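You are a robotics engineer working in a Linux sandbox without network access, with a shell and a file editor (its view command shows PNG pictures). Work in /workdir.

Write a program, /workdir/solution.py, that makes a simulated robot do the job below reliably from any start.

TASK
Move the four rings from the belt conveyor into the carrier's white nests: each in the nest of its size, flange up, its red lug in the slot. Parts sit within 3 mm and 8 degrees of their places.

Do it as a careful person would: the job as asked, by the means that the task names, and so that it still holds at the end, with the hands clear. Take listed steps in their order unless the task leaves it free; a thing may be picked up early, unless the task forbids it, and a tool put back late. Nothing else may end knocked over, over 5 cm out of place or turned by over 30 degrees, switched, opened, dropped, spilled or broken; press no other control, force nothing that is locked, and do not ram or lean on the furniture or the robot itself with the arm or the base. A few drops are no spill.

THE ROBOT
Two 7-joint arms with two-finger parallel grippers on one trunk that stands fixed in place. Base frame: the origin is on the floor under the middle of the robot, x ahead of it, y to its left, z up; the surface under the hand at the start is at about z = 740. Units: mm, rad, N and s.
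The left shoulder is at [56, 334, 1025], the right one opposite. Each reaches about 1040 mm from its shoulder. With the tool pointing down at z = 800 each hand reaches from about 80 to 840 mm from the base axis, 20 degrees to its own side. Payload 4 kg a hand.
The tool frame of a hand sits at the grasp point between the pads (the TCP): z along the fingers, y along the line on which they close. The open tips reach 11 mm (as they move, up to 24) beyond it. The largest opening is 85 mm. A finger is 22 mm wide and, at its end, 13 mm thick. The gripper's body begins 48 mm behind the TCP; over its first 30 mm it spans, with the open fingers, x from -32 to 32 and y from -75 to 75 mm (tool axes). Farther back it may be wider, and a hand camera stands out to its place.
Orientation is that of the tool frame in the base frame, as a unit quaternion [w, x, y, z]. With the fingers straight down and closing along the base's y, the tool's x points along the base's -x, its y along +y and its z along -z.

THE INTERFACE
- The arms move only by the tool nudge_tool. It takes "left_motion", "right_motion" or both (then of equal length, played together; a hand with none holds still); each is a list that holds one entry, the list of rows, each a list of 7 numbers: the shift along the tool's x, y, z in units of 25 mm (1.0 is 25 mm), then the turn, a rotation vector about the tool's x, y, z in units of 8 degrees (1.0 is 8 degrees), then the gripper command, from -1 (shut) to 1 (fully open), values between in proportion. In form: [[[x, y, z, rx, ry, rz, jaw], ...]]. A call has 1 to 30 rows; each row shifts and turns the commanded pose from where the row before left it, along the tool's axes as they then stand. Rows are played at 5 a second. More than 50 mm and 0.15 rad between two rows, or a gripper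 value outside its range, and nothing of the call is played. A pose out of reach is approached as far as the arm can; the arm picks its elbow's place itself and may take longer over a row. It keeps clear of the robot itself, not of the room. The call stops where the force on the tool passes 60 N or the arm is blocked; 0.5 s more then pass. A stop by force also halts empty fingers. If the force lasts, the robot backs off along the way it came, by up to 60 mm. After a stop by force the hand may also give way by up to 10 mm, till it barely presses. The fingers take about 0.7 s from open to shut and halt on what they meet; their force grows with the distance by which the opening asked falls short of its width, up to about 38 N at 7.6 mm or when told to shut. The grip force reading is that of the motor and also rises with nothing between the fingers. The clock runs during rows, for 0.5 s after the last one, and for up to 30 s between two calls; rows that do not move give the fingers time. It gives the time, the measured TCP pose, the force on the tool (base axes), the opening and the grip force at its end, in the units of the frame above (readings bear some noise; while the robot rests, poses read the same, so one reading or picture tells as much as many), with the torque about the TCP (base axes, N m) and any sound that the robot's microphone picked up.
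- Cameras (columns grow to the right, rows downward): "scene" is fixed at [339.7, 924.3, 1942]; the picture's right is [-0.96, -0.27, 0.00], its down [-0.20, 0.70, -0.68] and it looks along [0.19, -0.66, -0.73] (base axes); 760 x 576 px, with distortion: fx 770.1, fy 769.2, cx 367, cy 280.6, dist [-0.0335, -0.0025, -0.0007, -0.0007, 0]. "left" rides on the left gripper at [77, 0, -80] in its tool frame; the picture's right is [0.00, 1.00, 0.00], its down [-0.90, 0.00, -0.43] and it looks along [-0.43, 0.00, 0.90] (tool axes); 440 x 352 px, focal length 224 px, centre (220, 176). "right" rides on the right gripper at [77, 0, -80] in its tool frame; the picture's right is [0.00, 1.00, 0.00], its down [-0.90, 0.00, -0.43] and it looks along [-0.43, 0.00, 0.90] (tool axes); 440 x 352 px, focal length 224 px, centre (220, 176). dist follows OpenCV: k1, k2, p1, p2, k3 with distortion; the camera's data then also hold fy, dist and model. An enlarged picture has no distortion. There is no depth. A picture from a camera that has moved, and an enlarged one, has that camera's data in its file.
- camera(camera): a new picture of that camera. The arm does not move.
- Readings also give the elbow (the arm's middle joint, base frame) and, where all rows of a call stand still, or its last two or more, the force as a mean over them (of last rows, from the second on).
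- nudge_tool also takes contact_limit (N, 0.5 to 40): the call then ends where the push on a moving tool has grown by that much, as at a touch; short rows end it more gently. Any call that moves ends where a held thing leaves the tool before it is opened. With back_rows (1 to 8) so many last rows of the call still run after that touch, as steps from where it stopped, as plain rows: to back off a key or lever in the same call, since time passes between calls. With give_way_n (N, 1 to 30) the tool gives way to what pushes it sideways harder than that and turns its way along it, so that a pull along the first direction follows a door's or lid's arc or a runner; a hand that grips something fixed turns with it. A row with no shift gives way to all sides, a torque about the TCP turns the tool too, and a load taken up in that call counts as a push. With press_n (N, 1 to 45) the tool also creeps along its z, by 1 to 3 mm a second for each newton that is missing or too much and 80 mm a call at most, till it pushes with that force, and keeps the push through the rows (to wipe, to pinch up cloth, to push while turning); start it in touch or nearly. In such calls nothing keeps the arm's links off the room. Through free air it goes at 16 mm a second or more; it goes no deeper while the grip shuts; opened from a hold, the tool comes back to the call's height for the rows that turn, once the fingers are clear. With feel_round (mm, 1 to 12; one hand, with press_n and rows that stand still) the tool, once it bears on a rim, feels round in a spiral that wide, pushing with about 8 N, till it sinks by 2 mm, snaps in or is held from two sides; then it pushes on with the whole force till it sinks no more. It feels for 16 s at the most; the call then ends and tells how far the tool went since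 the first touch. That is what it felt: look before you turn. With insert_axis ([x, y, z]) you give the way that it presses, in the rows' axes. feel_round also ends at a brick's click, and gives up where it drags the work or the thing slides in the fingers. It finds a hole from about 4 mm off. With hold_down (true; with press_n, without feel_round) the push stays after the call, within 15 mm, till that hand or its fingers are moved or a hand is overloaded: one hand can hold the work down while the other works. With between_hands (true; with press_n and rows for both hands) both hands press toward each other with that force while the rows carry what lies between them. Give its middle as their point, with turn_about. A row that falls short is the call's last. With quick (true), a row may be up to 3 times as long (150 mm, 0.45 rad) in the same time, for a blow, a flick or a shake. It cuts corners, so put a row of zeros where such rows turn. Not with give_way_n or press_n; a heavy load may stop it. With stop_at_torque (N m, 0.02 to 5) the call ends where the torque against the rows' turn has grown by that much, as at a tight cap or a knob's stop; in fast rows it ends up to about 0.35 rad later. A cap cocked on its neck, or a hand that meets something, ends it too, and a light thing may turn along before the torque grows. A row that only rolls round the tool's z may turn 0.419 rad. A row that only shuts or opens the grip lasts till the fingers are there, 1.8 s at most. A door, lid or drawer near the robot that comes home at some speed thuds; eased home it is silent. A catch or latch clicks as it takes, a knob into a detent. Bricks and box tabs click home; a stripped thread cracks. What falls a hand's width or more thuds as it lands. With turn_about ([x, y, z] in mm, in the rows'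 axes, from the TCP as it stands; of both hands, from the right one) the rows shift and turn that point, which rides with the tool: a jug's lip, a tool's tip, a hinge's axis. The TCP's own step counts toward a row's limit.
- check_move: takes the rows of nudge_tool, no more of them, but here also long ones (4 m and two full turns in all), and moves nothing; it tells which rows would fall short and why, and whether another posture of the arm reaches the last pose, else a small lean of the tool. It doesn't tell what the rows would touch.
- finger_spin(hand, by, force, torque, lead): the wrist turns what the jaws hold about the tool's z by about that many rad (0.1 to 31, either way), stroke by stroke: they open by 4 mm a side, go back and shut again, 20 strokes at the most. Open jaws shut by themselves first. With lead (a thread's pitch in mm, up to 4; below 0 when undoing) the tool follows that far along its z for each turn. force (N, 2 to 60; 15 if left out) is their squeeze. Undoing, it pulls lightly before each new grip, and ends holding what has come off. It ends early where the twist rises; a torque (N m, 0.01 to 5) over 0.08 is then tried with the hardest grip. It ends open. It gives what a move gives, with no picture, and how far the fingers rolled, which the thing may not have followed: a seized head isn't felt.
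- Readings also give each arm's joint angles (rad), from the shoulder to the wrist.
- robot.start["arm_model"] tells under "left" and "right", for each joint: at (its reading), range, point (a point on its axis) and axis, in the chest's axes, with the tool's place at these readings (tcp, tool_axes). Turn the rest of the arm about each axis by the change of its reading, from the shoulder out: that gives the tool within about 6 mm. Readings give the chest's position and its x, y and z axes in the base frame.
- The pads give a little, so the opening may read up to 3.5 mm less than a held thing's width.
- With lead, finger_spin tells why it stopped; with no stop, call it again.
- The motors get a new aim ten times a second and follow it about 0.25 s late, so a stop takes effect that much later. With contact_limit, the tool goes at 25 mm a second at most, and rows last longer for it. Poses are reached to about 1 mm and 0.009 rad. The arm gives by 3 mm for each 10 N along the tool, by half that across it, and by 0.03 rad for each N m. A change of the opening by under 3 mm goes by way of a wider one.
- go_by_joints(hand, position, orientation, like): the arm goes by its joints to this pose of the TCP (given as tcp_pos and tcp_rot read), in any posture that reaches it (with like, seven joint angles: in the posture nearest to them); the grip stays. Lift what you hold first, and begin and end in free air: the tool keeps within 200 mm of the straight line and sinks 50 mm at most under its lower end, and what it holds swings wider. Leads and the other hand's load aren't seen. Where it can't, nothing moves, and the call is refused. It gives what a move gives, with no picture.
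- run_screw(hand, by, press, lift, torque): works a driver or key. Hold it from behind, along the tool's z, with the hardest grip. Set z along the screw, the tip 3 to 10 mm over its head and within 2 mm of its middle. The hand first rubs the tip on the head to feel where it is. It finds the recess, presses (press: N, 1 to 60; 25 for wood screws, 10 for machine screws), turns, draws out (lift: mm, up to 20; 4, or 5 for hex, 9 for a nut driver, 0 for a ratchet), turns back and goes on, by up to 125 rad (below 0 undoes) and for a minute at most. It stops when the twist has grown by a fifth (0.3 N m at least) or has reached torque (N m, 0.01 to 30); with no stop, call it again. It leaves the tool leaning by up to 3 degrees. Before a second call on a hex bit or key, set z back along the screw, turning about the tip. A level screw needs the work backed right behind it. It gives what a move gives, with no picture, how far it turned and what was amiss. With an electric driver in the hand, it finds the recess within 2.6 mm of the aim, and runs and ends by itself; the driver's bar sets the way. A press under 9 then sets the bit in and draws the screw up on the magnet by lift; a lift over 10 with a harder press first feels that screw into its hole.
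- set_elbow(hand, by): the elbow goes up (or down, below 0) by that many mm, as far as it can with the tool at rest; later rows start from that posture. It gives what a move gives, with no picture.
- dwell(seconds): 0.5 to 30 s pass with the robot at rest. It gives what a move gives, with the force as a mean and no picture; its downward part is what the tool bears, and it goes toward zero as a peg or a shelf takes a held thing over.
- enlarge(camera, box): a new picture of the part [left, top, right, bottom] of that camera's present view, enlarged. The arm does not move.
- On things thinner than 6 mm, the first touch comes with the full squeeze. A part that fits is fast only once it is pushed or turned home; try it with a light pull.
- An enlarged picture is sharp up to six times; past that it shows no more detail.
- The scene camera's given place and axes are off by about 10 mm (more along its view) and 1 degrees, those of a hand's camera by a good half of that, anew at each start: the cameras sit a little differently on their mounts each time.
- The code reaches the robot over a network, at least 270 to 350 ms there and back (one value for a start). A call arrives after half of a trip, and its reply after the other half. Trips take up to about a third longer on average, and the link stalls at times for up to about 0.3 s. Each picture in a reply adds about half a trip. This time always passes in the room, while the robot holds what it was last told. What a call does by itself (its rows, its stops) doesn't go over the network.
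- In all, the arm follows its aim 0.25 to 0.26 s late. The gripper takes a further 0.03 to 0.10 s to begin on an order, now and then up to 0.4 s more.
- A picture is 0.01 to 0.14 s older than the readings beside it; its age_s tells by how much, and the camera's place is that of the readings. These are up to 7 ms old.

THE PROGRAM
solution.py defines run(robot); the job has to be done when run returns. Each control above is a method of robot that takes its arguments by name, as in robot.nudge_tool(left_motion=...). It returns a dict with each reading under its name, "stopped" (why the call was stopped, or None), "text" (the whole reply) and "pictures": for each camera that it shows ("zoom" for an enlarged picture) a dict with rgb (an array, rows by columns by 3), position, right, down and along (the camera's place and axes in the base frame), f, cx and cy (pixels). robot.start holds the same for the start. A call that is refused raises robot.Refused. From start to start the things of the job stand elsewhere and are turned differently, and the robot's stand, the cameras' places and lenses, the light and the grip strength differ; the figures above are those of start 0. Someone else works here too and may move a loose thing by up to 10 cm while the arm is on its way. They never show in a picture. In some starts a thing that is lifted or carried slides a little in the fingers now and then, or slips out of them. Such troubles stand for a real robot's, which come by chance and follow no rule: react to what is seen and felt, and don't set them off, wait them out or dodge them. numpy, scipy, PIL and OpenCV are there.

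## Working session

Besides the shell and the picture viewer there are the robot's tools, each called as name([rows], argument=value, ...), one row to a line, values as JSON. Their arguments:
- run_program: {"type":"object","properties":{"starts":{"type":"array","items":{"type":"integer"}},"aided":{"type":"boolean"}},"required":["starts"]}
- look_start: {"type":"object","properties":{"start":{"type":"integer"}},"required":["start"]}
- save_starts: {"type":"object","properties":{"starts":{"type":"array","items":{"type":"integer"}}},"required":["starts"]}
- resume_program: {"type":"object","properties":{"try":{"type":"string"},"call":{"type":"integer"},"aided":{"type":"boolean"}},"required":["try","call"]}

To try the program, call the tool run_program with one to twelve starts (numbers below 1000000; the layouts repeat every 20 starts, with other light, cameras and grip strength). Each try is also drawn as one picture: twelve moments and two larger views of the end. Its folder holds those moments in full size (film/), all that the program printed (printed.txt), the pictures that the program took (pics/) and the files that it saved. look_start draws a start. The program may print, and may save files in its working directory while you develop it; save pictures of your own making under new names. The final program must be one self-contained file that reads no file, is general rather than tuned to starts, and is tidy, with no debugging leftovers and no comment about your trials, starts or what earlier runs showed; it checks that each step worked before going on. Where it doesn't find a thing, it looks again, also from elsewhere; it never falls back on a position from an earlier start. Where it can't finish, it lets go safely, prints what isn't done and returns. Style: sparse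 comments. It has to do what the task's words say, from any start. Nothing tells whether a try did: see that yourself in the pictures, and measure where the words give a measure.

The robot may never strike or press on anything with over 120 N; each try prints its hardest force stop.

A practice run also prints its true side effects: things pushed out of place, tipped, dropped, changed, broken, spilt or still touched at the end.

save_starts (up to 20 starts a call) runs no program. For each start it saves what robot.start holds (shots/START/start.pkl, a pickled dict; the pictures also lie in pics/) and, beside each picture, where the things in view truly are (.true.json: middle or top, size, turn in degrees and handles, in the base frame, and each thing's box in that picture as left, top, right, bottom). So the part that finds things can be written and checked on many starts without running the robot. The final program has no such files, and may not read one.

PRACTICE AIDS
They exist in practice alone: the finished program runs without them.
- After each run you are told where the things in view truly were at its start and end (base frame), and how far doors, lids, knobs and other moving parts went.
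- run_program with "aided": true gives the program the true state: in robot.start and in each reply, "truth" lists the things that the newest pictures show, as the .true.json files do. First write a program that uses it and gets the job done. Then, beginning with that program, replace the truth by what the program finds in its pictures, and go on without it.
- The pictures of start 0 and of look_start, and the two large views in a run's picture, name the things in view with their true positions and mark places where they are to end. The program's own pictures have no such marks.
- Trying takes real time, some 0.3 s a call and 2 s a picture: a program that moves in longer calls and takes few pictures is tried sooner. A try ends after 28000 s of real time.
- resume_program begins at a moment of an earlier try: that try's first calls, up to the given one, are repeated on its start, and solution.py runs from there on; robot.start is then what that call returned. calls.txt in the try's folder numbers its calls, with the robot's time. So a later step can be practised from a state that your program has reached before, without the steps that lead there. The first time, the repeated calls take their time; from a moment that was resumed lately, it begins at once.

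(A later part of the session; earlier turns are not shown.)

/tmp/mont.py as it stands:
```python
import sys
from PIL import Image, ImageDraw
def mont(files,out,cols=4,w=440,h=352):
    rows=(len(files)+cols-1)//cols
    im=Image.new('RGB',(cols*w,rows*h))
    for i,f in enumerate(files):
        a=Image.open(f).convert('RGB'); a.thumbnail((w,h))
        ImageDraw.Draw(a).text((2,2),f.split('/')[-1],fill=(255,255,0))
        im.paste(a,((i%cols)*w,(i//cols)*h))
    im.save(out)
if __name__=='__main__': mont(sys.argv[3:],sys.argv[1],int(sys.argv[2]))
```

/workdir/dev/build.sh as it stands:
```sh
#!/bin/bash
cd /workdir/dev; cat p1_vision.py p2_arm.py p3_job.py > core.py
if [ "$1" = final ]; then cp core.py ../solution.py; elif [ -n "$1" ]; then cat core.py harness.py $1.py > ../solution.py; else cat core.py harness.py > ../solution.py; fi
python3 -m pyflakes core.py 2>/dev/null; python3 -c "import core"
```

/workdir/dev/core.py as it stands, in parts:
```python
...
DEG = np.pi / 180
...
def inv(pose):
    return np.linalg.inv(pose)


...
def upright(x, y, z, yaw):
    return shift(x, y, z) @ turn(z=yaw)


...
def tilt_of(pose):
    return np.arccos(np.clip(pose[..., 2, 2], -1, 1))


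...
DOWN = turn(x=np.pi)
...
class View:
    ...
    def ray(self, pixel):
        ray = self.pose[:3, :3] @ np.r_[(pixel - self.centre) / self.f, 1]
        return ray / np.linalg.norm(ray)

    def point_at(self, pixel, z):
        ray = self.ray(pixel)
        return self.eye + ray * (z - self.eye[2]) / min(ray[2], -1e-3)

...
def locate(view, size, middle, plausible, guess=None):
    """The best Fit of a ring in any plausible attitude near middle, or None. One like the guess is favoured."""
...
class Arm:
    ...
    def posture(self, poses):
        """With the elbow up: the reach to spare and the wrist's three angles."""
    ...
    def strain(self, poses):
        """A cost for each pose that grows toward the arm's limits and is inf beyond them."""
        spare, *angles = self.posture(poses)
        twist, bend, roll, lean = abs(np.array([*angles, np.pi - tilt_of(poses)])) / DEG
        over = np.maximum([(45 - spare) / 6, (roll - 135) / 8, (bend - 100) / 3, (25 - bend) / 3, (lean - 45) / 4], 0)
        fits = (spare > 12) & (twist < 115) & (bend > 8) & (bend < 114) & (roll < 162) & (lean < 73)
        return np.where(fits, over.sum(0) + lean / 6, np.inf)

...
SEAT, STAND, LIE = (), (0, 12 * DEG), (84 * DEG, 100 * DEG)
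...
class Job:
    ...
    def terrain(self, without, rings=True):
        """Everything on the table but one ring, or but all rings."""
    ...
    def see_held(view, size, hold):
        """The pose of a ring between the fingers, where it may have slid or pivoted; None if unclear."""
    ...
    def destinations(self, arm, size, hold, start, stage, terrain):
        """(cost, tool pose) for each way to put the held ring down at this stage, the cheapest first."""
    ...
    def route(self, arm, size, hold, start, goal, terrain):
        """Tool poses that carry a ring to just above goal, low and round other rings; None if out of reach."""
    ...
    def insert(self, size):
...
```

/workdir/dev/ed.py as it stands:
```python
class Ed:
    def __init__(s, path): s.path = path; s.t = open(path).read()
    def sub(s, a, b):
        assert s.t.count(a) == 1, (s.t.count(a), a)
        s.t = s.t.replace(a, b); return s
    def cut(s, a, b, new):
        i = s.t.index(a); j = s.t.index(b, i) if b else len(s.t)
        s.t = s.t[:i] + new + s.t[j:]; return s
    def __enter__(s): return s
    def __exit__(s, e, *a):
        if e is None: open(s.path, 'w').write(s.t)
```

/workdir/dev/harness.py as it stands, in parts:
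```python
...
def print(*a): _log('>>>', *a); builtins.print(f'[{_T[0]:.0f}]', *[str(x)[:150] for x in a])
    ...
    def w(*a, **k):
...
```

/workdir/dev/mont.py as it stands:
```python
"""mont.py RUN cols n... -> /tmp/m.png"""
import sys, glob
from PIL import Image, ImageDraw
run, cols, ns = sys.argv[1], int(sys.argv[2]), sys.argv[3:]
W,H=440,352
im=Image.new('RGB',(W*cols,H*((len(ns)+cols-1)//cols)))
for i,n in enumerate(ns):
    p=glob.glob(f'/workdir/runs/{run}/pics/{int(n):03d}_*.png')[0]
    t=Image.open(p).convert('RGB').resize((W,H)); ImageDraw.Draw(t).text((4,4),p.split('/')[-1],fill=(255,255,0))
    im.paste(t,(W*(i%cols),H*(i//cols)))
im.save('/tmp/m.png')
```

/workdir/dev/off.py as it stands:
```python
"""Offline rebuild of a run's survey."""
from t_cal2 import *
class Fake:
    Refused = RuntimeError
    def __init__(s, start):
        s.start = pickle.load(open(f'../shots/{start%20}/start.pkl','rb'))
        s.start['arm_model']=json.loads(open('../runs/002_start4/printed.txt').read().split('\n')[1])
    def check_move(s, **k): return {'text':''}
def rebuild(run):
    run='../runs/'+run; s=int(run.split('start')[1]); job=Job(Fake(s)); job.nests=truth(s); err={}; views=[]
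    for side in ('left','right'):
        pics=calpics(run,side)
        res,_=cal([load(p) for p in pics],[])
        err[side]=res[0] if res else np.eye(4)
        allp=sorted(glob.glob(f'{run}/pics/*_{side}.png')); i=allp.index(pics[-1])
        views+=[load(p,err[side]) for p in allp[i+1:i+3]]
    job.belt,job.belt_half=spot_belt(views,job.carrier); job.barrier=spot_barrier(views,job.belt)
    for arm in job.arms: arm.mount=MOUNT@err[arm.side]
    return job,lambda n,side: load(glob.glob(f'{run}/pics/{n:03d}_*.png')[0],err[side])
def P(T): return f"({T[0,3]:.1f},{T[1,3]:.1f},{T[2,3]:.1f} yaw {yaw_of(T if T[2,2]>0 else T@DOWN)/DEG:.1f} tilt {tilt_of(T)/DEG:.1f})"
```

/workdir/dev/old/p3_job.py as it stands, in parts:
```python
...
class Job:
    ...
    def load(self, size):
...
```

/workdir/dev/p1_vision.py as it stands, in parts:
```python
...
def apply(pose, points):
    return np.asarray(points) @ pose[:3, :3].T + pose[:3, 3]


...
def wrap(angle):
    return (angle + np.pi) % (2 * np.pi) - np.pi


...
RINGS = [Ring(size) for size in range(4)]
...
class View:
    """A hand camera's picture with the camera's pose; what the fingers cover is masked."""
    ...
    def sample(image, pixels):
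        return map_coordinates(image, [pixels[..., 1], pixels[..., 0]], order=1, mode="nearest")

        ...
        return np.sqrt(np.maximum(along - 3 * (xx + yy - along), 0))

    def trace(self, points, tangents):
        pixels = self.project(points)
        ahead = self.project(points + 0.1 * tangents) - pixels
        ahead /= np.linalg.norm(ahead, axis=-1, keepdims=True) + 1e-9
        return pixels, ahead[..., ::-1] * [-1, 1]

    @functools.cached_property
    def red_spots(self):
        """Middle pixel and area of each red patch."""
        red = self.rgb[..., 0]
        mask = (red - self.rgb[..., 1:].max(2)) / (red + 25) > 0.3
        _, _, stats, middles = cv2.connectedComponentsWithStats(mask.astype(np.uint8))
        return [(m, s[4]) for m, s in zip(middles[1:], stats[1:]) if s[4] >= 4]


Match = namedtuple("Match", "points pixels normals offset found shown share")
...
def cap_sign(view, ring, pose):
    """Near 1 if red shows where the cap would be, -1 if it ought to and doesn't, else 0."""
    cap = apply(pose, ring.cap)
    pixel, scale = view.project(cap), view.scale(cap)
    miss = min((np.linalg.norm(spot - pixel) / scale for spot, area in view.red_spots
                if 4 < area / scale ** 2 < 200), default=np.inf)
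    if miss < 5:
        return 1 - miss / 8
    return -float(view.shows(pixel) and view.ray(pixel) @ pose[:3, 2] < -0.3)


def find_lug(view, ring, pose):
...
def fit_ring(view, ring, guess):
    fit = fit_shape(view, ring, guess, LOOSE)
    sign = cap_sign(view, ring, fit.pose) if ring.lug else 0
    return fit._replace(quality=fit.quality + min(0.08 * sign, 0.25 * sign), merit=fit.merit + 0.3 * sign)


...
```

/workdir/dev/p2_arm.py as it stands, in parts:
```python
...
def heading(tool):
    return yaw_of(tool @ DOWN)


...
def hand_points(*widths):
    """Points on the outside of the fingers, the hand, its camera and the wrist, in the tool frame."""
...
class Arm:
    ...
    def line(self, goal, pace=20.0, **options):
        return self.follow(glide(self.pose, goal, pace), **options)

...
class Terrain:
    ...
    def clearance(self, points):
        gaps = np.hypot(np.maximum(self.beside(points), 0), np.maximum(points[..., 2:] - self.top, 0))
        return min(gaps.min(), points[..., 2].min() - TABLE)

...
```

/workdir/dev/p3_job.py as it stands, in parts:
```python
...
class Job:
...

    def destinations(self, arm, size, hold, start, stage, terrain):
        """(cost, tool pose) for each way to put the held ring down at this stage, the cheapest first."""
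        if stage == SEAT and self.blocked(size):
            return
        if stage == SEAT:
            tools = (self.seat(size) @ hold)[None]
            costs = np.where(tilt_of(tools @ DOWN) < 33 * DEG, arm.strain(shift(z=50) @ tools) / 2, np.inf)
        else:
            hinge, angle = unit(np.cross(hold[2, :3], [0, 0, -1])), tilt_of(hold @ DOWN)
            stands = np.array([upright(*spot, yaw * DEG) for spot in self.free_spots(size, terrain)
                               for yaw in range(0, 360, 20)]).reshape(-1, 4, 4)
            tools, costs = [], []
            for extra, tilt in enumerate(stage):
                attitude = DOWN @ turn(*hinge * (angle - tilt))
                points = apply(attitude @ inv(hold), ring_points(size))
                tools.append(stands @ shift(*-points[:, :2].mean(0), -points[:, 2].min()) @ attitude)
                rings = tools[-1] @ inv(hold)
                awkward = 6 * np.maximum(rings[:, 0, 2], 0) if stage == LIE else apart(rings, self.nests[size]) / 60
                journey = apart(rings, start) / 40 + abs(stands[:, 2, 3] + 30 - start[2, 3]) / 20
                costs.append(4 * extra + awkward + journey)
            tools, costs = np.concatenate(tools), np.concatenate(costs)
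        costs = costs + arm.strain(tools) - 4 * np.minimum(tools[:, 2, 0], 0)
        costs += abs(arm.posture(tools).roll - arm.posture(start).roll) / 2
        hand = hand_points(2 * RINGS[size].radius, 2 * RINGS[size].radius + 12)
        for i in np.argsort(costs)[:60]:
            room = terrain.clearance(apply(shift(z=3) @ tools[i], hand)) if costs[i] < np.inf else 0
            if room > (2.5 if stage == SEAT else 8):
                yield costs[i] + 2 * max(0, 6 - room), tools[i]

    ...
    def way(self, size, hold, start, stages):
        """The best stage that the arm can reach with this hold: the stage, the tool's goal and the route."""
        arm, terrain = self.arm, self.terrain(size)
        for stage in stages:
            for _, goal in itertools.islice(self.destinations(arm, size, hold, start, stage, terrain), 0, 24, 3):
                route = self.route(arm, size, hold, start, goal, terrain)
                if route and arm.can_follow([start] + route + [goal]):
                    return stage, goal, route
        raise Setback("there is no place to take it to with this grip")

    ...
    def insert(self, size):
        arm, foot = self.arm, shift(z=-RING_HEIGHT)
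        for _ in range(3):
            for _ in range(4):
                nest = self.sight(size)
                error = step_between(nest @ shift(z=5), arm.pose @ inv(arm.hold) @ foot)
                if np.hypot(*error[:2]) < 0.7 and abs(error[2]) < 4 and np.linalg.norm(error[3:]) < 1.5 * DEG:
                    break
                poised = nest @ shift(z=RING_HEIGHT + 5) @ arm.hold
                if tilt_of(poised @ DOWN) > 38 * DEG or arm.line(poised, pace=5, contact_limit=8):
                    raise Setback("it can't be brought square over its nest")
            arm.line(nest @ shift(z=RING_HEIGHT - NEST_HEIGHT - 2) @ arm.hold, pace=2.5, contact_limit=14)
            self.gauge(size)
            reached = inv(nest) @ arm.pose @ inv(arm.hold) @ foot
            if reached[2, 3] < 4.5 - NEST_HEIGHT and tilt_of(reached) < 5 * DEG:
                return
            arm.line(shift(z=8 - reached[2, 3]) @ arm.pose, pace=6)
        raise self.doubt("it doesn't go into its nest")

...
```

View /workdir/runs/044_start830/film.png

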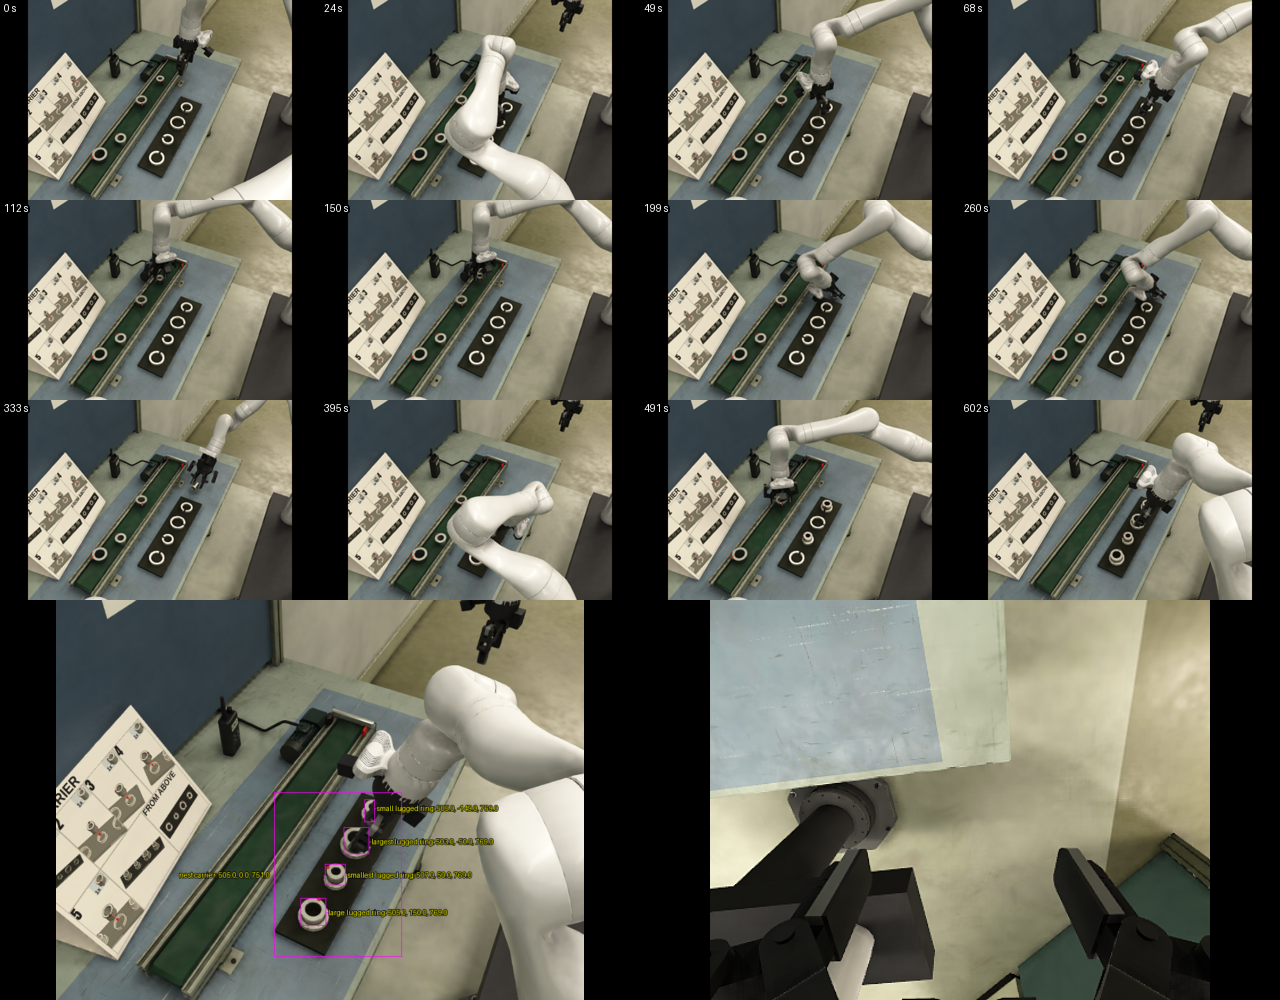

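```bash
cd /workdir/dev; python3 mont.py 044_start830 3 94 98 102 115 120 124 137 141 144; cat > /tmp/a.py <<'E'
import sys; sys.path.insert(0,'/workdir/dev')
from off import *
job,pic=rebuild('044_start830')
job.rings={1:upright(651,175,834,-19*DEG),2:upright(678,-36,834,127*DEG),3:upright(681,273,834,54*DEG)}
arm=job.arm=job.arms[1]
for a,b,c in ((94,98,102),(115,120,124),(137,141,144)):
    v=pic(a,'right'); ray=v.ray(np.array([220,176.])); mid=v.point_at(np.array([220,176.]),758)
    fit=locate(v,0,mid,lambda p:True); print(a,P(fit.pose),round(fit.quality,2)); ring=fit.pose
    v=pic(b,'right'); hold=inv(ring)@v.tool; seen=Job.see_held(v,0,hold); hold=inv(seen)@v.tool
    print(' tool',P(v.tool),'strain',arm.strain(v.tool),'hold tilt',tilt_of(hold@DOWN)/DEG, 'seen',P(seen))
    v=pic(c,'right'); seen=Job.see_held(v,0,hold); hold=inv(seen)@v.tool
    po=arm.posture(v.tool)
    print(' tool',P(v.tool),'strain',arm.strain(v.tool),np.array(po[1:])/DEG,po.spare,'hold tilt',tilt_of(hold@DOWN)/DEG,P(seen))
    ter=job.terrain(0)
    for stage in (SEAT,STAND,LIE):
        d=list(job.destinations(arm,0,hold,v.tool,stage,ter))
        print('  ',stage,len(d),[bool(job.route(arm,0,hold,v.tool,g,ter)) for _,g in d[:24:3]], sum(bool(job.route(arm,0,hold,v.tool,g,ter)) for _,g in d))
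E
python3 /tmp/a.py
```

```text
94 (500.8,-257.3,739.1 yaw -74.2 tilt 178.9) 0.81
 tool (503.1,-251.0,775.3 yaw 65.7 tilt 142.8) strain 6.19301221490739 hold tilt 143.27881044366345 seen (502.3,-253.9,738.6 yaw -67.0 tilt 179.5)
 tool (504.0,-251.6,793.2 yaw 65.8 tilt 142.8) strain 6.191941131753481 [-23.4  77.9  28.4] 155.34343599824263 hold tilt 140.40939522289457 (504.5,-252.1,757.1 yaw -89.0 tilt 177.5)
   () 0 [] 0
   (0, 0.20943951023931956) 0 [] 0
   (1.4660765716752369, 1.7453292519943295) 0 [] 0
115 (503.9,-254.3,739.3 yaw -106.5 tilt 178.8) 0.78
 tool (504.2,-251.3,775.7 yaw 73.3 tilt 143.0) strain 6.160377099447519 hold tilt 143.1776695950105 seen (503.1,-255.2,739.6 yaw -116.4 tilt 179.8)
 tool (503.8,-250.9,791.0 yaw 73.2 tilt 143.0) strain 6.169029202666684 [-26.6  73.5  31. ] 172.21950560506514 hold tilt 142.46177461429136 (503.5,-254.3,754.9 yaw -150.9 tilt 179.4)
   () 0 [] 0
   (0, 0.20943951023931956) 0 [] 0
   (1.4660765716752369, 1.7453292519943295) 0 [] 0
137 (505.0,-255.9,738.3 yaw -84.3 tilt 178.8) 0.82
 tool (506.0,-251.2,775.9 yaw 73.3 tilt 142.6) strain 6.228483400903176 hold tilt 142.8691851354051 seen (504.2,-254.9,739.3 yaw -74.8 tilt 179.8)
 tool (506.3,-250.6,793.4 yaw 73.4 tilt 142.7) strain 6.222999869775042 [-26.8  74.3  31.3] 169.31514989031075 hold tilt 142.7290540752297 (505.9,-253.9,756.8 yaw -140.2 tilt 179.7)
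   () 0 [] 0
   (0, 0.20943951023931956) 0 [] 0
   (1.4660765716752369, 1.7453292519943295) 7 [True, True, True] 7
```

View /tmp/m.png

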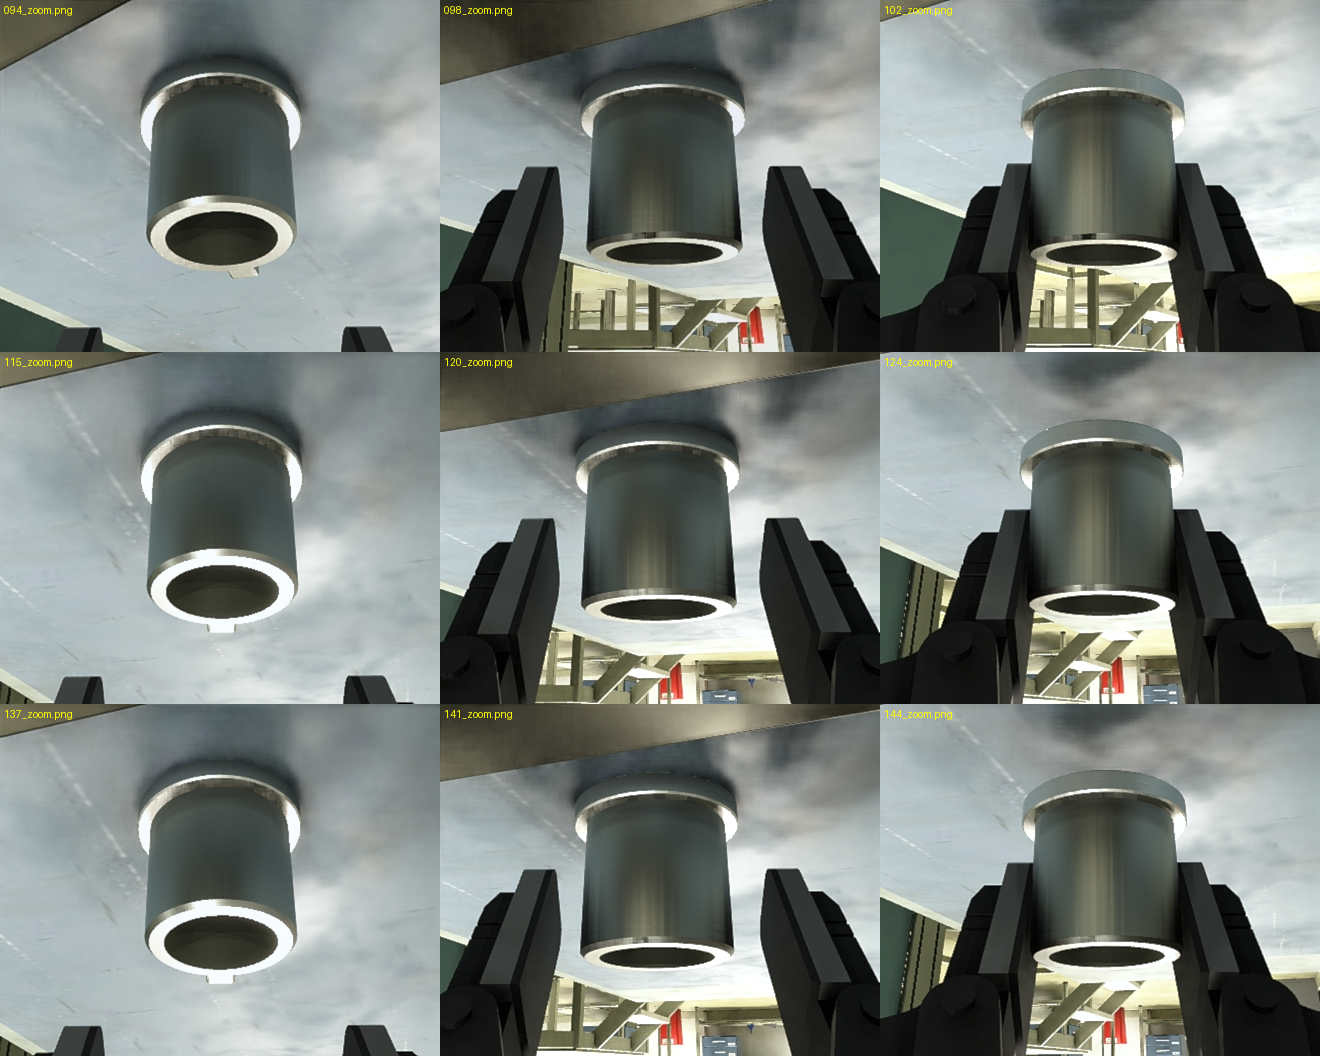

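```bash
cd /workdir/dev; cp p1_vision.py p1_vision_v7.py; cp p2_arm.py p2_arm_v7.py; cp p3_job.py p3_job_v7.py; python3 - <<'E'
from ed import Ed
with Ed('p1_vision.py') as e:
    e.sub('''    @functools.cached_property
    def red_spots(self):
        """Middle pixel and area of each red patch."""
        red = self.rgb[..., 0]
        mask = (red - self.rgb[..., 1:].max(2)) / (red + 25) > 0.3
        _, _, stats, middles = cv2.connectedComponentsWithStats(mask.astype(np.uint8))
''','''    @functools.cached_property
    def red(self):
        return np.uint8((self.rgb[..., 0] - self.rgb[..., 1:].max(2)) / (self.rgb[..., 0] + 25) > 0.3)

    @functools.cached_property
    def red_spots(self):
        """Middle pixel and area of each red patch."""
        _, _, stats, middles = cv2.connectedComponentsWithStats(self.red)
''')
    e.sub('''        return 1 - miss / 8
    return -float(''','''        return 1 - miss / 8
    if view.sample(view.red, pixel[None])[0]:  # the cap may merge with something red behind it
        return 0.3
    return -float(''')
with Ed('p3_job.py') as e:
    e.sub('''    def destinations(self, arm, size, hold, start, stage, terrain):''','''    def destinations(self, arm, size, hold, start, stage, terrain, needed=8):''')
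    e.sub('''if room > (2.5 if stage == SEAT else 8):''','''if room > (2.5 if stage == SEAT else needed):''')
    e.sub('''        for stage in stages:
            for _, goal in itertools.islice(self.destinations(arm, size, hold, start, stage, terrain), 0, 24, 3):
''','''        for needed, stage in itertools.product((8, 3), stages):
            goals = self.destinations(arm, size, hold, start, stage, terrain, needed)
            for _, goal in itertools.islice(goals, 0, 24, 3):
''')
    e.sub('''                if tilt_of(poised @ DOWN) > 38 * DEG or arm.line(poised, pace=5, contact_limit=8):
''','''                askew = max(tilt_of(poised @ DOWN), abs(wrap(heading(poised) - heading(arm.pose))))
                if askew > 38 * DEG or arm.line(poised, pace=5, contact_limit=8):
''')
E
./build.sh final; awk 'length>120' ../solution.py | wc -l
cat > /tmp/a.py <<'E'
import sys; sys.path.insert(0,'/workdir/dev')
from off import *
job,pic=rebuild('044_start830')
job.rings={1:upright(651,175,834,-19*DEG),2:upright(678,-36,834,127*DEG),3:upright(681,273,834,54*DEG)}
arm=job.arm=job.arms[1]
for a,b,c in ((94,98,102),(115,120,124),(137,141,144)):
    v=pic(a,'right'); mid=v.point_at(np.array([220,176.]),758)
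    ring=locate(v,0,mid,lambda p:True).pose
    v=pic(b,'right'); hold=inv(ring)@v.tool; seen=Job.see_held(v,0,hold); hold=inv(seen)@v.tool
    v=pic(c,'right'); seen=Job.see_held(v,0,hold); hold=inv(seen)@v.tool
    arm.pose=v.tool
    st,goal,route=job.way(0,hold,v.tool,(SEAT,STAND,LIE)); print(st,P(goal),len(route), job.terrain(0).clearance(apply(goal,hand_points(38.,50.))))
job,pic=rebuild('044_start828')
v=pic(55,'right'); ring=locate(v,0,np.array([740,-303,817.]),lambda p:True).pose
v=pic(59,'right'); hold=inv(Job.see_held(v,0,inv(ring)@v.tool))@v.tool
v=pic(63,'right'); v.mask[:]=0; w=pic(63,'right')
for width in (85,38):
    d=json.load(open('../runs/044_start828/pics/063_zoom.json')); d['rgb']=np.array(Image.open('../runs/044_start828/pics/063_zoom.png').convert('RGB'))
    v=View(d,w.tool,inv(w.tool)@w.pose,width)
    seen=Job.see_held(v,0,hold); f=fit_ring(v,RINGS[0],seen); print(width,P(seen),f.quality,cap_sign(v,RINGS[0],seen))
E
python3 /tmp/a.py
```

```text
0
(1.4660765716752369, 1.7453292519943295) (517.7,-286.3,768.8 yaw 100.0 tilt 139.6) 16 4.358646271094017
(1.4660765716752369, 1.7453292519943295) (518.6,-285.8,768.6 yaw 100.0 tilt 137.5) 16 4.353668971247316
(1.4660765716752369, 1.7453292519943295) (511.3,-286.3,769.2 yaw 80.0 tilt 137.3) 13 5.022917848155544
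85 (738.5,-302.3,846.4 yaw 175.6 tilt 0.2) 0.89469426365895 0.3
38 (738.6,-302.4,846.5 yaw 175.4 tilt 0.2) 0.8820730548491889 0.3
```

```bash
cd /workdir/dev; cp ../solution.py final_v8.py; ./build.sh drop
```

```text
(no output)
```

run_program(starts=[2,8,10,11,13,15,1,19], aided=true)

```text
start 2: the program ran to its end; ended at 711 s after 276 calls; force stops 0; side effects: none; picture: runs/045_start2/film.png
truly, at the start (base frame, mm): smallest lugged ring middle [630.0, -444.0, 817.0], turned 95.0 degrees; small lugged ring middle [606.0, 223.0, 817.0], turned -151.0 degrees; large lugged ring middle [632.0, -363.0, 817.0], turned 135.0 degrees; largest lugged ring middle [619.0, -166.0, 817.0], turned 27.0 degrees; nest carrier middle [455.0, -100.0, 751.0], turned -90.0 degrees
truly, at the end (base frame, mm): smallest lugged ring middle [457.0, -50.0, 769.0], turned -1.0 degrees; small lugged ring middle [455.0, -248.0, 769.0], turned 91.0 degrees; large lugged ring middle [456.0, 49.0, 769.0], turned -90.0 degrees; largest lugged ring middle [454.0, -150.0, 769.0], turned 179.0 degrees; nest carrier middle [455.0, -100.0, 751.0], turned -90.0 degrees
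[107] smallest ring: TEST DROP
[222] smallest ring: it can't be made out between the fingers
[239] smallest ring: it can't be made out between the fingers
[421] small ring: TEST DROP
[497] large ring: TEST DROP
[621] largest ring: TEST DROP
[711] All four rings are in their nests.

start 8: the program ran to its end; ended at 939 s after 379 calls; force stops 0; side effects: none; picture: runs/045_start8/film.png
truly, at the start (base frame, mm): smallest lugged ring middle [702.0, -268.0, 817.0], turned -178.0 degrees; small lugged ring middle [709.0, 43.0, 817.0], turned -25.0 degrees; large lugged ring middle [724.0, -46.0, 817.0], turned -25.0 degrees; largest lugged ring middle [725.0, 283.0, 817.0], turned -73.0 degrees; nest carrier middle [555.0, 50.0, 751.0], turned -90.0 degrees
truly, at the end (base frame, mm): smallest lugged ring middle [557.0, 100.0, 769.0], turned 0.0 degrees; small lugged ring middle [555.0, -98.0, 769.0], turned 90.0 degrees; large lugged ring middle [554.0, 198.0, 769.0], turned -90.0 degrees; largest lugged ring middle [553.0, 1.0, 769.0], turned -180.0 degrees; nest carrier middle [555.0, 50.0, 751.0], turned -90.0 degrees
[100] smallest ring: TEST DROP
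[203] smallest ring: it slipped out of the fingers
[255] smallest ring: it slipped out of the fingers
[296] smallest ring: it isn't between the fingers
[368] smallest ring: it isn't where it was put down
[449] small ring: TEST DROP
[534] large ring: TEST DROP
[618] largest ring: TEST DROP
[663] largest ring: it slipped out of the fingers
[939] All four rings are in their nests.

start 10: the program ran to its end; ended at 714 s after 285 calls; force stops 0; side effects: none; picture: runs/045_start10/film.png
truly, at the start (base frame, mm): smallest lugged ring middle [666.0, -196.0, 817.0], turned 168.0 degrees; small lugged ring middle [651.0, 175.0, 817.0], turned -19.0 degrees; large lugged ring middle [678.0, -36.0, 817.0], turned 127.0 degrees; largest lugged ring middle [681.0, 273.0, 817.0], turned 54.0 degrees; nest carrier middle [505.0, 0.0, 751.0], turned -90.0 degrees; leaflet middle [922.0, 212.0, 873.0], turned -80.0 degrees
truly, at the end (base frame, mm): smallest lugged ring middle [506.0, 50.0, 769.0], turned 0.0 degrees; small lugged ring middle [505.0, -148.0, 769.0], turned 90.0 degrees; large lugged ring middle [504.0, 149.0, 769.0], turned -90.0 degrees; largest lugged ring middle [504.0, -49.0, 769.0], turned -180.0 degrees; nest carrier middle [505.0, 0.0, 751.0], turned -90.0 degrees
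[101] smallest ring: TEST DROP
[193] small ring: TEST DROP
[292] large ring: TEST DROP
[371] large ring: it isn't where it was put down
[530] largest ring: TEST DROP
[714] All four rings are in their nests.

start 11: the program ran to its end; ended at 1109 s after 439 calls; force stops 0; side effects: none; picture: runs/045_start11/film.png
truly, at the start (base frame, mm): smallest lugged ring middle [721.0, -413.0, 817.0], turned 7.0 degrees; small lugged ring middle [729.0, 76.0, 817.0], turned -150.0 degrees; large lugged ring middle [722.0, -279.0, 817.0], turned -73.0 degrees; largest lugged ring middle [719.0, -55.0, 817.0], turned -69.0 degrees; nest carrier middle [555.0, -100.0, 751.0], turned -90.0 degrees
truly, at the end (base frame, mm): smallest lugged ring middle [556.0, -50.0, 769.0], turned 0.0 degrees; small lugged ring middle [555.0, -249.0, 769.0], turned 91.0 degrees; large lugged ring middle [555.0, 50.0, 769.0], turned -91.0 degrees; largest lugged ring middle [554.0, -150.0, 769.0], turned 180.0 degrees; nest carrier middle [555.0, -100.0, 751.0], turned -90.0 degrees
[91] smallest ring: TEST DROP
[312] small ring: TEST DROP
[370] small ring: it slipped out of the fingers
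[460] small ring: it slipped out of the fingers
[550] small ring: it slipped out of the fingers
[648] small ring: it slipped out of the fingers
[730] large ring: TEST DROP
[802] largest ring: TEST DROP
[1024] small ring: it slipped out of the fingers
[1109] All four rings are in their nests.

start 13: the program ran to its end; ended at 1240 s after 465 calls; force stops 0; side effects: none; picture: runs/045_start13/film.png
truly, at the start (base frame, mm): smallest lugged ring middle [559.0, -158.0, 817.0], turned -175.0 degrees; small lugged ring middle [564.0, 188.0, 817.0], turned 133.0 degrees; large lugged ring middle [552.0, -83.0, 817.0], turned 138.0 degrees; largest lugged ring middle [569.0, 82.0, 817.0], turned 110.0 degrees; nest carrier middle [405.0, 0.0, 751.0], turned -90.0 degrees; leaflet middle [819.0, 138.0, 873.0], turned -95.0 degrees
truly, at the end (base frame, mm): smallest lugged ring middle [407.0, 51.0, 769.0], turned 0.0 degrees; small lugged ring middle [406.0, -149.0, 769.0], turned 90.0 degrees; large lugged ring middle [405.0, 149.0, 769.0], turned -91.0 degrees; largest lugged ring middle [404.0, -50.0, 769.0], turned -179.0 degrees; nest carrier middle [405.0, 0.0, 751.0], turned -90.0 degrees
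[92] smallest ring: TEST DROP
[167] smallest ring: it slipped out of the fingers
[228] smallest ring: it slipped out of the fingers
[300] small ring: TEST DROP
[400] small ring: it isn't where it was put down
[446] small ring: the fingers met something on their way down
[467] small ring: the fingers met something on their way down
[507] small ring: it slipped out of the fingers
[561] small ring: it slides in the fingers
[614] large ring: TEST DROP
[703] largest ring: TEST DROP
[797] small ring: it slipped out of the fingers
[855] small ring: it slipped out of the fingers
[892] small ring: the left hand doesn't get there
[934] small ring: it slides in the fingers
[978] small ring: the left hand doesn't get there
[1074] small ring: it slides in the fingers
[1239] All four rings are in their nests.

start 15: the program ran to its end; ended at 710 s after 274 calls; force stops 0; side effects: none; picture: runs/045_start15/film.png
truly, at the start (base frame, mm): smallest lugged ring middle [551.0, -382.0, 817.0], turned 160.0 degrees; small lugged ring middle [570.0, 100.0, 817.0], turned -168.0 degrees; large lugged ring middle [555.0, -148.0, 817.0], turned -150.0 degrees; largest lugged ring middle [579.0, -33.0, 817.0], turned 148.0 degrees; leaflet middle [782.0, 181.0, 873.0], turned -93.0 degrees; nest carrier middle [405.0, -50.0, 751.0], turned -90.0 degrees; two-way radio middle [830.0, -250.0, 832.0], turned -80.0 degrees
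truly, at the end (base frame, mm): smallest lugged ring middle [407.0, 0.0, 769.0], turned 0.0 degrees; small lugged ring middle [405.0, -198.0, 769.0], turned 90.0 degrees; large lugged ring middle [405.0, 98.0, 769.0], turned -90.0 degrees; largest lugged ring middle [403.0, -101.0, 769.0], turned 180.0 degrees; nest carrier middle [405.0, -50.0, 751.0], turned -90.0 degrees
[96] smallest ring: TEST DROP
[287] small ring: TEST DROP
[381] small ring: it isn't where it was put down
[536] large ring: TEST DROP
[636] largest ring: TEST DROP
[710] All four rings are in their nests.

start 1: the program ran to its end; ended at 905 s after 352 calls; force stops 0; side effects: none; picture: runs/045_start1/film.png
truly, at the start (base frame, mm): smallest lugged ring middle [558.0, 91.0, 817.0], turned -27.0 degrees; small lugged ring middle [556.0, 428.0, 817.0], turned 41.0 degrees; large lugged ring middle [559.0, -39.0, 817.0], turned -70.0 degrees; largest lugged ring middle [570.0, 191.0, 817.0], turned -91.0 degrees; nest carrier middle [405.0, 100.0, 751.0], turned -90.0 degrees; two-way radio middle [830.0, -100.0, 832.0], turned -80.0 degrees; leaflet middle [764.0, 230.0, 873.0], turned -95.0 degrees
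truly, at the end (base frame, mm): smallest lugged ring middle [407.0, 150.0, 769.0], turned -1.0 degrees; small lugged ring middle [405.0, -49.0, 769.0], turned 91.0 degrees; large lugged ring middle [405.0, 248.0, 769.0], turned -91.0 degrees; largest lugged ring middle [404.0, 50.0, 769.0], turned -180.0 degrees; nest carrier middle [405.0, 100.0, 751.0], turned -90.0 degrees
[113] smallest ring: TEST DROP
[227] smallest ring: it isn't between the fingers
[327] smallest ring: it isn't where it was put down
[465] small ring: TEST DROP
[706] large ring: TEST DROP
[844] largest ring: TEST DROP
[905] All four rings are in their nests.

start 19: the program ran to its end; ended at 894 s after 359 calls; force stops 0; side effects: none; picture: runs/045_start19/film.png
truly, at the start (base frame, mm): smallest lugged ring middle [558.0, -234.0, 817.0], turned 75.0 degrees; small lugged ring middle [559.0, 322.0, 817.0], turned 98.0 degrees; large lugged ring middle [554.0, -90.0, 817.0], turned 48.0 degrees; largest lugged ring middle [570.0, 71.0, 817.0], turned -1.0 degrees; nest carrier middle [405.0, 50.0, 751.0], turned -90.0 degrees; leaflet middle [810.0, 256.0, 873.0], turned -85.0 degrees
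truly, at the end (base frame, mm): smallest lugged ring middle [407.0, 100.0, 769.0], turned 0.0 degrees; small lugged ring middle [405.0, -98.0, 769.0], turned 89.0 degrees; large lugged ring middle [404.0, 198.0, 769.0], turned -90.0 degrees; largest lugged ring middle [404.0, 1.0, 769.0], turned -178.0 degrees; nest carrier middle [405.0, 50.0, 751.0], turned -90.0 degrees
[89] smallest ring: TEST DROP
[145] smallest ring: it isn't between the fingers
[171] smallest ring: the fingers met something on their way down
[228] smallest ring: its nest isn't to be seen
[326] small ring: TEST DROP
[441] small ring: it isn't where it was put down
[485] small ring: it slipped out of the fingers
[588] large ring: TEST DROP
[669] largest ring: TEST DROP
[710] largest ring: it isn't between the fingers
[894] All four rings are in their nests.
```

```bash
cd /workdir/dev; ./build.sh final
```

```text
(no output)
```

run_program(starts=[900,901,902,903,904,905,906,907,908,909,910,911])

```text
start 900: the program ran to its end; ended at 334 s after 140 calls; force stops 0; side effects: none; picture: runs/046_start900/film.png
truly, at the start (base frame, mm): smallest lugged ring middle [657.0, -218.0, 817.0], turned 7.0 degrees; small lugged ring middle [687.0, 227.0, 817.0], turned 119.0 degrees; large lugged ring middle [677.0, 130.0, 817.0], turned -101.0 degrees; largest lugged ring middle [669.0, -18.0, 817.0], turned 110.0 degrees; nest carrier middle [505.0, -100.0, 751.0], turned -90.0 degrees; leaflet middle [908.0, 153.0, 873.0], turned -103.0 degrees
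truly, at the end (base frame, mm): smallest lugged ring middle [507.0, -50.0, 769.0], turned 0.0 degrees; large lugged ring middle [505.0, 48.0, 769.0], turned -90.0 degrees; largest lugged ring middle [503.0, -150.0, 769.0], turned 180.0 degrees; nest carrier middle [505.0, -100.0, 751.0], turned -90.0 degrees
All four rings are in their nests.

start 901: the program ran to its end; ended at 303 s after 139 calls; force stops 0; side effects: none; picture: runs/046_start901/film.png
truly, at the start (base frame, mm): smallest lugged ring middle [558.0, 91.0, 817.0], turned -27.0 degrees; small lugged ring middle [556.0, 428.0, 817.0], turned 41.0 degrees; large lugged ring middle [559.0, -39.0, 817.0], turned -70.0 degrees; largest lugged ring middle [570.0, 191.0, 817.0], turned -91.0 degrees; nest carrier middle [405.0, 100.0, 751.0], turned -90.0 degrees; leaflet middle [764.0, 230.0, 873.0], turned -95.0 degrees
truly, at the end (base frame, mm): smallest lugged ring middle [407.0, 150.0, 769.0], turned 0.0 degrees; small lugged ring middle [405.0, -49.0, 769.0], turned 90.0 degrees; large lugged ring middle [405.0, 249.0, 769.0], turned -90.0 degrees; largest lugged ring middle [404.0, 50.0, 769.0], turned -180.0 degrees; nest carrier middle [405.0, 100.0, 751.0], turned -90.0 degrees
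All four rings are in their nests.

start 902: the program ran to its end; ended at 333 s after 133 calls; force stops 0; side effects: none; picture: runs/046_start902/film.png
truly, at the start (base frame, mm): smallest lugged ring middle [630.0, -445.0, 817.0], turned 95.0 degrees; small lugged ring middle [606.0, 222.0, 817.0], turned -151.0 degrees; large lugged ring middle [632.0, -363.0, 817.0], turned 135.0 degrees; largest lugged ring middle [619.0, -166.0, 817.0], turned 27.0 degrees; nest carrier middle [455.0, -100.0, 751.0], turned -90.0 degrees
truly, at the end (base frame, mm): smallest lugged ring middle [457.0, -50.0, 769.0], turned 0.0 degrees; small lugged ring middle [455.0, -248.0, 769.0], turned 90.0 degrees; large lugged ring middle [455.0, 49.0, 769.0], turned -91.0 degrees; largest lugged ring middle [454.0, -151.0, 769.0], turned 180.0 degrees; nest carrier middle [455.0, -100.0, 751.0], turned -90.0 degrees
All four rings are in their nests.

start 903: the program ran to its end; ended at 349 s after 131 calls; force stops 0; side effects: none; picture: runs/046_start903/film.png
truly, at the start (base frame, mm): smallest lugged ring middle [641.0, -349.0, 817.0], turned -155.0 degrees; small lugged ring middle [635.0, 217.0, 817.0], turned 154.0 degrees; large lugged ring middle [617.0, -160.0, 817.0], turned 84.0 degrees; largest lugged ring middle [617.0, 48.0, 817.0], turned 108.0 degrees; nest carrier middle [455.0, -50.0, 751.0], turned -90.0 degrees; leaflet middle [851.0, 193.0, 873.0], turned -94.0 degrees
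truly, at the end (base frame, mm): smallest lugged ring middle [456.0, 1.0, 769.0], turned 0.0 degrees; small lugged ring middle [456.0, -198.0, 769.0], turned 90.0 degrees; large lugged ring middle [455.0, 98.0, 769.0], turned -91.0 degrees; largest lugged ring middle [453.0, -99.0, 769.0], turned 180.0 degrees; nest carrier middle [455.0, -50.0, 751.0], turned -90.0 degrees
All four rings are in their nests.

start 904: the program ran to its end; ended at 349 s after 135 calls; force stops 0; side effects: none; picture: runs/046_start904/film.png
truly, at the start (base frame, mm): smallest lugged ring middle [604.0, -167.0, 817.0], turned 145.0 degrees; small lugged ring middle [624.0, 288.0, 817.0], turned 52.0 degrees; large lugged ring middle [620.0, 103.0, 817.0], turned -150.0 degrees; largest lugged ring middle [613.0, 2.0, 817.0], turned 94.0 degrees; nest carrier middle [455.0, 0.0, 751.0], turned -90.0 degrees
truly, at the end (base frame, mm): smallest lugged ring middle [457.0, 51.0, 769.0], turned -1.0 degrees; small lugged ring middle [456.0, -148.0, 769.0], turned 91.0 degrees; large lugged ring middle [455.0, 148.0, 769.0], turned -90.0 degrees; largest lugged ring middle [453.0, -49.0, 769.0], turned 180.0 degrees; nest carrier middle [455.0, 0.0, 751.0], turned -90.0 degrees
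All four rings are in their nests.

start 905: the program ran to its end; ended at 456 s after 197 calls; force stops 0; side effects: none; picture: runs/046_start905/film.png
truly, at the start (base frame, mm): smallest lugged ring middle [596.0, -224.0, 817.0], turned -125.0 degrees; small lugged ring middle [600.0, 125.0, 817.0], turned -87.0 degrees; large lugged ring middle [637.0, -122.0, 817.0], turned 86.0 degrees; largest lugged ring middle [609.0, -27.0, 817.0], turned 129.0 degrees; nest carrier middle [455.0, -50.0, 751.0], turned -90.0 degrees; leaflet middle [837.0, 76.0, 873.0], turned -98.0 degrees
truly, at the end (base frame, mm): smallest lugged ring middle [456.0, 0.0, 769.0], turned 1.0 degrees; small lugged ring middle [455.0, -198.0, 769.0], turned 91.0 degrees; large lugged ring middle [456.0, 99.0, 769.0], turned -91.0 degrees; largest lugged ring middle [453.0, -99.0, 769.0], turned 180.0 degrees; nest carrier middle [455.0, -50.0, 751.0], turned -90.0 degrees
small ring: it slides in the fingers
small ring: it slipped out of the fingers
large ring: it slipped out of the fingers
All four rings are in their nests.

start 906: the program ran to its end; ended at 341 s after 137 calls; force stops 0; side effects: none; picture: runs/046_start906/film.png
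truly, at the start (base frame, mm): smallest lugged ring middle [598.0, -184.0, 817.0], turned 78.0 degrees; small lugged ring middle [610.0, 260.0, 817.0], turned 23.0 degrees; large lugged ring middle [614.0, -295.0, 817.0], turned 135.0 degrees; largest lugged ring middle [625.0, 33.0, 817.0], turned -57.0 degrees; nest carrier middle [455.0, 50.0, 751.0], turned -90.0 degrees; leaflet middle [904.0, 240.0, 873.0], turned -90.0 degrees
truly, at the end (base frame, mm): smallest lugged ring middle [456.0, 101.0, 769.0], turned -1.0 degrees; small lugged ring middle [455.0, -98.0, 769.0], turned 90.0 degrees; large lugged ring middle [455.0, 199.0, 769.0], turned -90.0 degrees; largest lugged ring middle [454.0, 0.0, 769.0], turned 180.0 degrees; nest carrier middle [455.0, 50.0, 751.0], turned -90.0 degrees
All four rings are in their nests.

start 907: the program ran to its end; ended at 427 s after 141 calls; force stops 0; side effects: none; picture: runs/046_start907/film.png
truly, at the start (base frame, mm): smallest lugged ring middle [603.0, -66.0, 817.0], turned 141.0 degrees; small lugged ring middle [628.0, 278.0, 817.0], turned -100.0 degrees; large lugged ring middle [635.0, -194.0, 817.0], turned -132.0 degrees; largest lugged ring middle [614.0, 167.0, 817.0], turned -94.0 degrees; nest carrier middle [455.0, -50.0, 751.0], turned -90.0 degrees; two-way radio middle [880.0, -250.0, 832.0], turned -80.0 degrees; leaflet middle [854.0, 11.0, 873.0], turned -88.0 degrees
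truly, at the end (base frame, mm): smallest lugged ring middle [456.0, 1.0, 769.0], turned -2.0 degrees; small lugged ring middle [455.0, -198.0, 769.0], turned 90.0 degrees; large lugged ring middle [456.0, 99.0, 769.0], turned -90.0 degrees; largest lugged ring middle [454.0, -99.0, 769.0], turned 180.0 degrees; nest carrier middle [455.0, -50.0, 751.0], turned -90.0 degrees
smallest ring: it slipped out of the fingers
All four rings are in their nests.

start 908: the program ran to its end; ended at 836 s after 329 calls; force stops 0; side effects: none; picture: runs/046_start908/film.png
truly, at the start (base frame, mm): smallest lugged ring middle [702.0, -268.0, 817.0], turned -178.0 degrees; small lugged ring middle [709.0, 42.0, 817.0], turned -25.0 degrees; large lugged ring middle [724.0, -46.0, 817.0], turned -25.0 degrees; largest lugged ring middle [725.0, 283.0, 817.0], turned -73.0 degrees; nest carrier middle [555.0, 50.0, 751.0], turned -90.0 degrees
truly, at the end (base frame, mm): smallest lugged ring middle [557.0, 100.0, 769.0], turned -1.0 degrees; small lugged ring middle [555.0, -99.0, 769.0], turned 90.0 degrees; large lugged ring middle [555.0, 198.0, 769.0], turned -90.0 degrees; largest lugged ring middle [554.0, -1.0, 769.0], turned 180.0 degrees; nest carrier middle [555.0, 50.0, 751.0], turned -90.0 degrees
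smallest ring: it slipped out of the fingers
smallest ring: it slipped out of the fingers
smallest ring: it slipped out of the fingers
small ring: it slipped out of the fingers
small ring: it is no longer where it was
large ring: its nest isn't to be seen
largest ring: it slipped out of the fingers
All four rings are in their nests.

start 909: the program ran to its end; ended at 371 s after 138 calls; force stops 0; side effects: none; picture: runs/046_start909/film.png
truly, at the start (base frame, mm): smallest lugged ring middle [591.0, -174.0, 817.0], turned -51.0 degrees; small lugged ring middle [555.0, 294.0, 817.0], turned -161.0 degrees; large lugged ring middle [571.0, -57.0, 817.0], turned -82.0 degrees; largest lugged ring middle [574.0, 138.0, 817.0], turned -50.0 degrees; nest carrier middle [405.0, 0.0, 751.0], turned -90.0 degrees; leaflet middle [852.0, 173.0, 873.0], turned -90.0 degrees
truly, at the end (base frame, mm): smallest lugged ring middle [406.0, 50.0, 769.0], turned 0.0 degrees; small lugged ring middle [405.0, -149.0, 769.0], turned 90.0 degrees; large lugged ring middle [404.0, 149.0, 769.0], turned -90.0 degrees; largest lugged ring middle [403.0, -50.0, 769.0], turned 180.0 degrees; nest carrier middle [405.0, 0.0, 751.0], turned -90.0 degrees
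All four rings are in their nests.

start 910: the program ran to its end; ended at 346 s after 138 calls; force stops 0; side effects: none; picture: runs/046_start910/film.png
truly, at the start (base frame, mm): smallest lugged ring middle [666.0, -196.0, 817.0], turned 168.0 degrees; small lugged ring middle [651.0, 175.0, 817.0], turned -19.0 degrees; large lugged ring middle [678.0, -36.0, 817.0], turned 127.0 degrees; largest lugged ring middle [681.0, 273.0, 817.0], turned 54.0 degrees; nest carrier middle [505.0, 0.0, 751.0], turned -90.0 degrees
truly, at the end (base frame, mm): smallest lugged ring middle [507.0, 50.0, 769.0], turned 1.0 degrees; small lugged ring middle [505.0, -149.0, 769.0], turned 90.0 degrees; large lugged ring middle [505.0, 148.0, 769.0], turned -90.0 degrees; largest lugged ring middle [503.0, -50.0, 769.0], turned 180.0 degrees; nest carrier middle [505.0, 0.0, 751.0], turned -90.0 degrees
All four rings are in their nests.

start 911: the program ran to its end; ended at 619 s after 205 calls; force stops 0; side effects: none; picture: runs/046_start911/film.png
truly, at the start (base frame, mm): smallest lugged ring middle [721.0, -413.0, 817.0], turned 7.0 degrees; small lugged ring middle [729.0, 76.0, 817.0], turned -150.0 degrees; large lugged ring middle [722.0, -279.0, 817.0], turned -73.0 degrees; largest lugged ring middle [719.0, -55.0, 817.0], turned -69.0 degrees; nest carrier middle [555.0, -100.0, 751.0], turned -90.0 degrees
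truly, at the end (base frame, mm): smallest lugged ring middle [557.0, -50.0, 769.0], turned 0.0 degrees; small lugged ring middle [555.0, -248.0, 769.0], turned 90.0 degrees; large lugged ring middle [555.0, 49.0, 769.0], turned -90.0 degrees; largest lugged ring middle [554.0, -150.0, 769.0], turned -178.0 degrees; nest carrier middle [555.0, -100.0, 751.0], turned -90.0 degrees
small ring: it slipped out of the fingers
largest ring: it slipped out of the fingers
largest ring: it isn't where it was put down
All four rings are in their nests.
```

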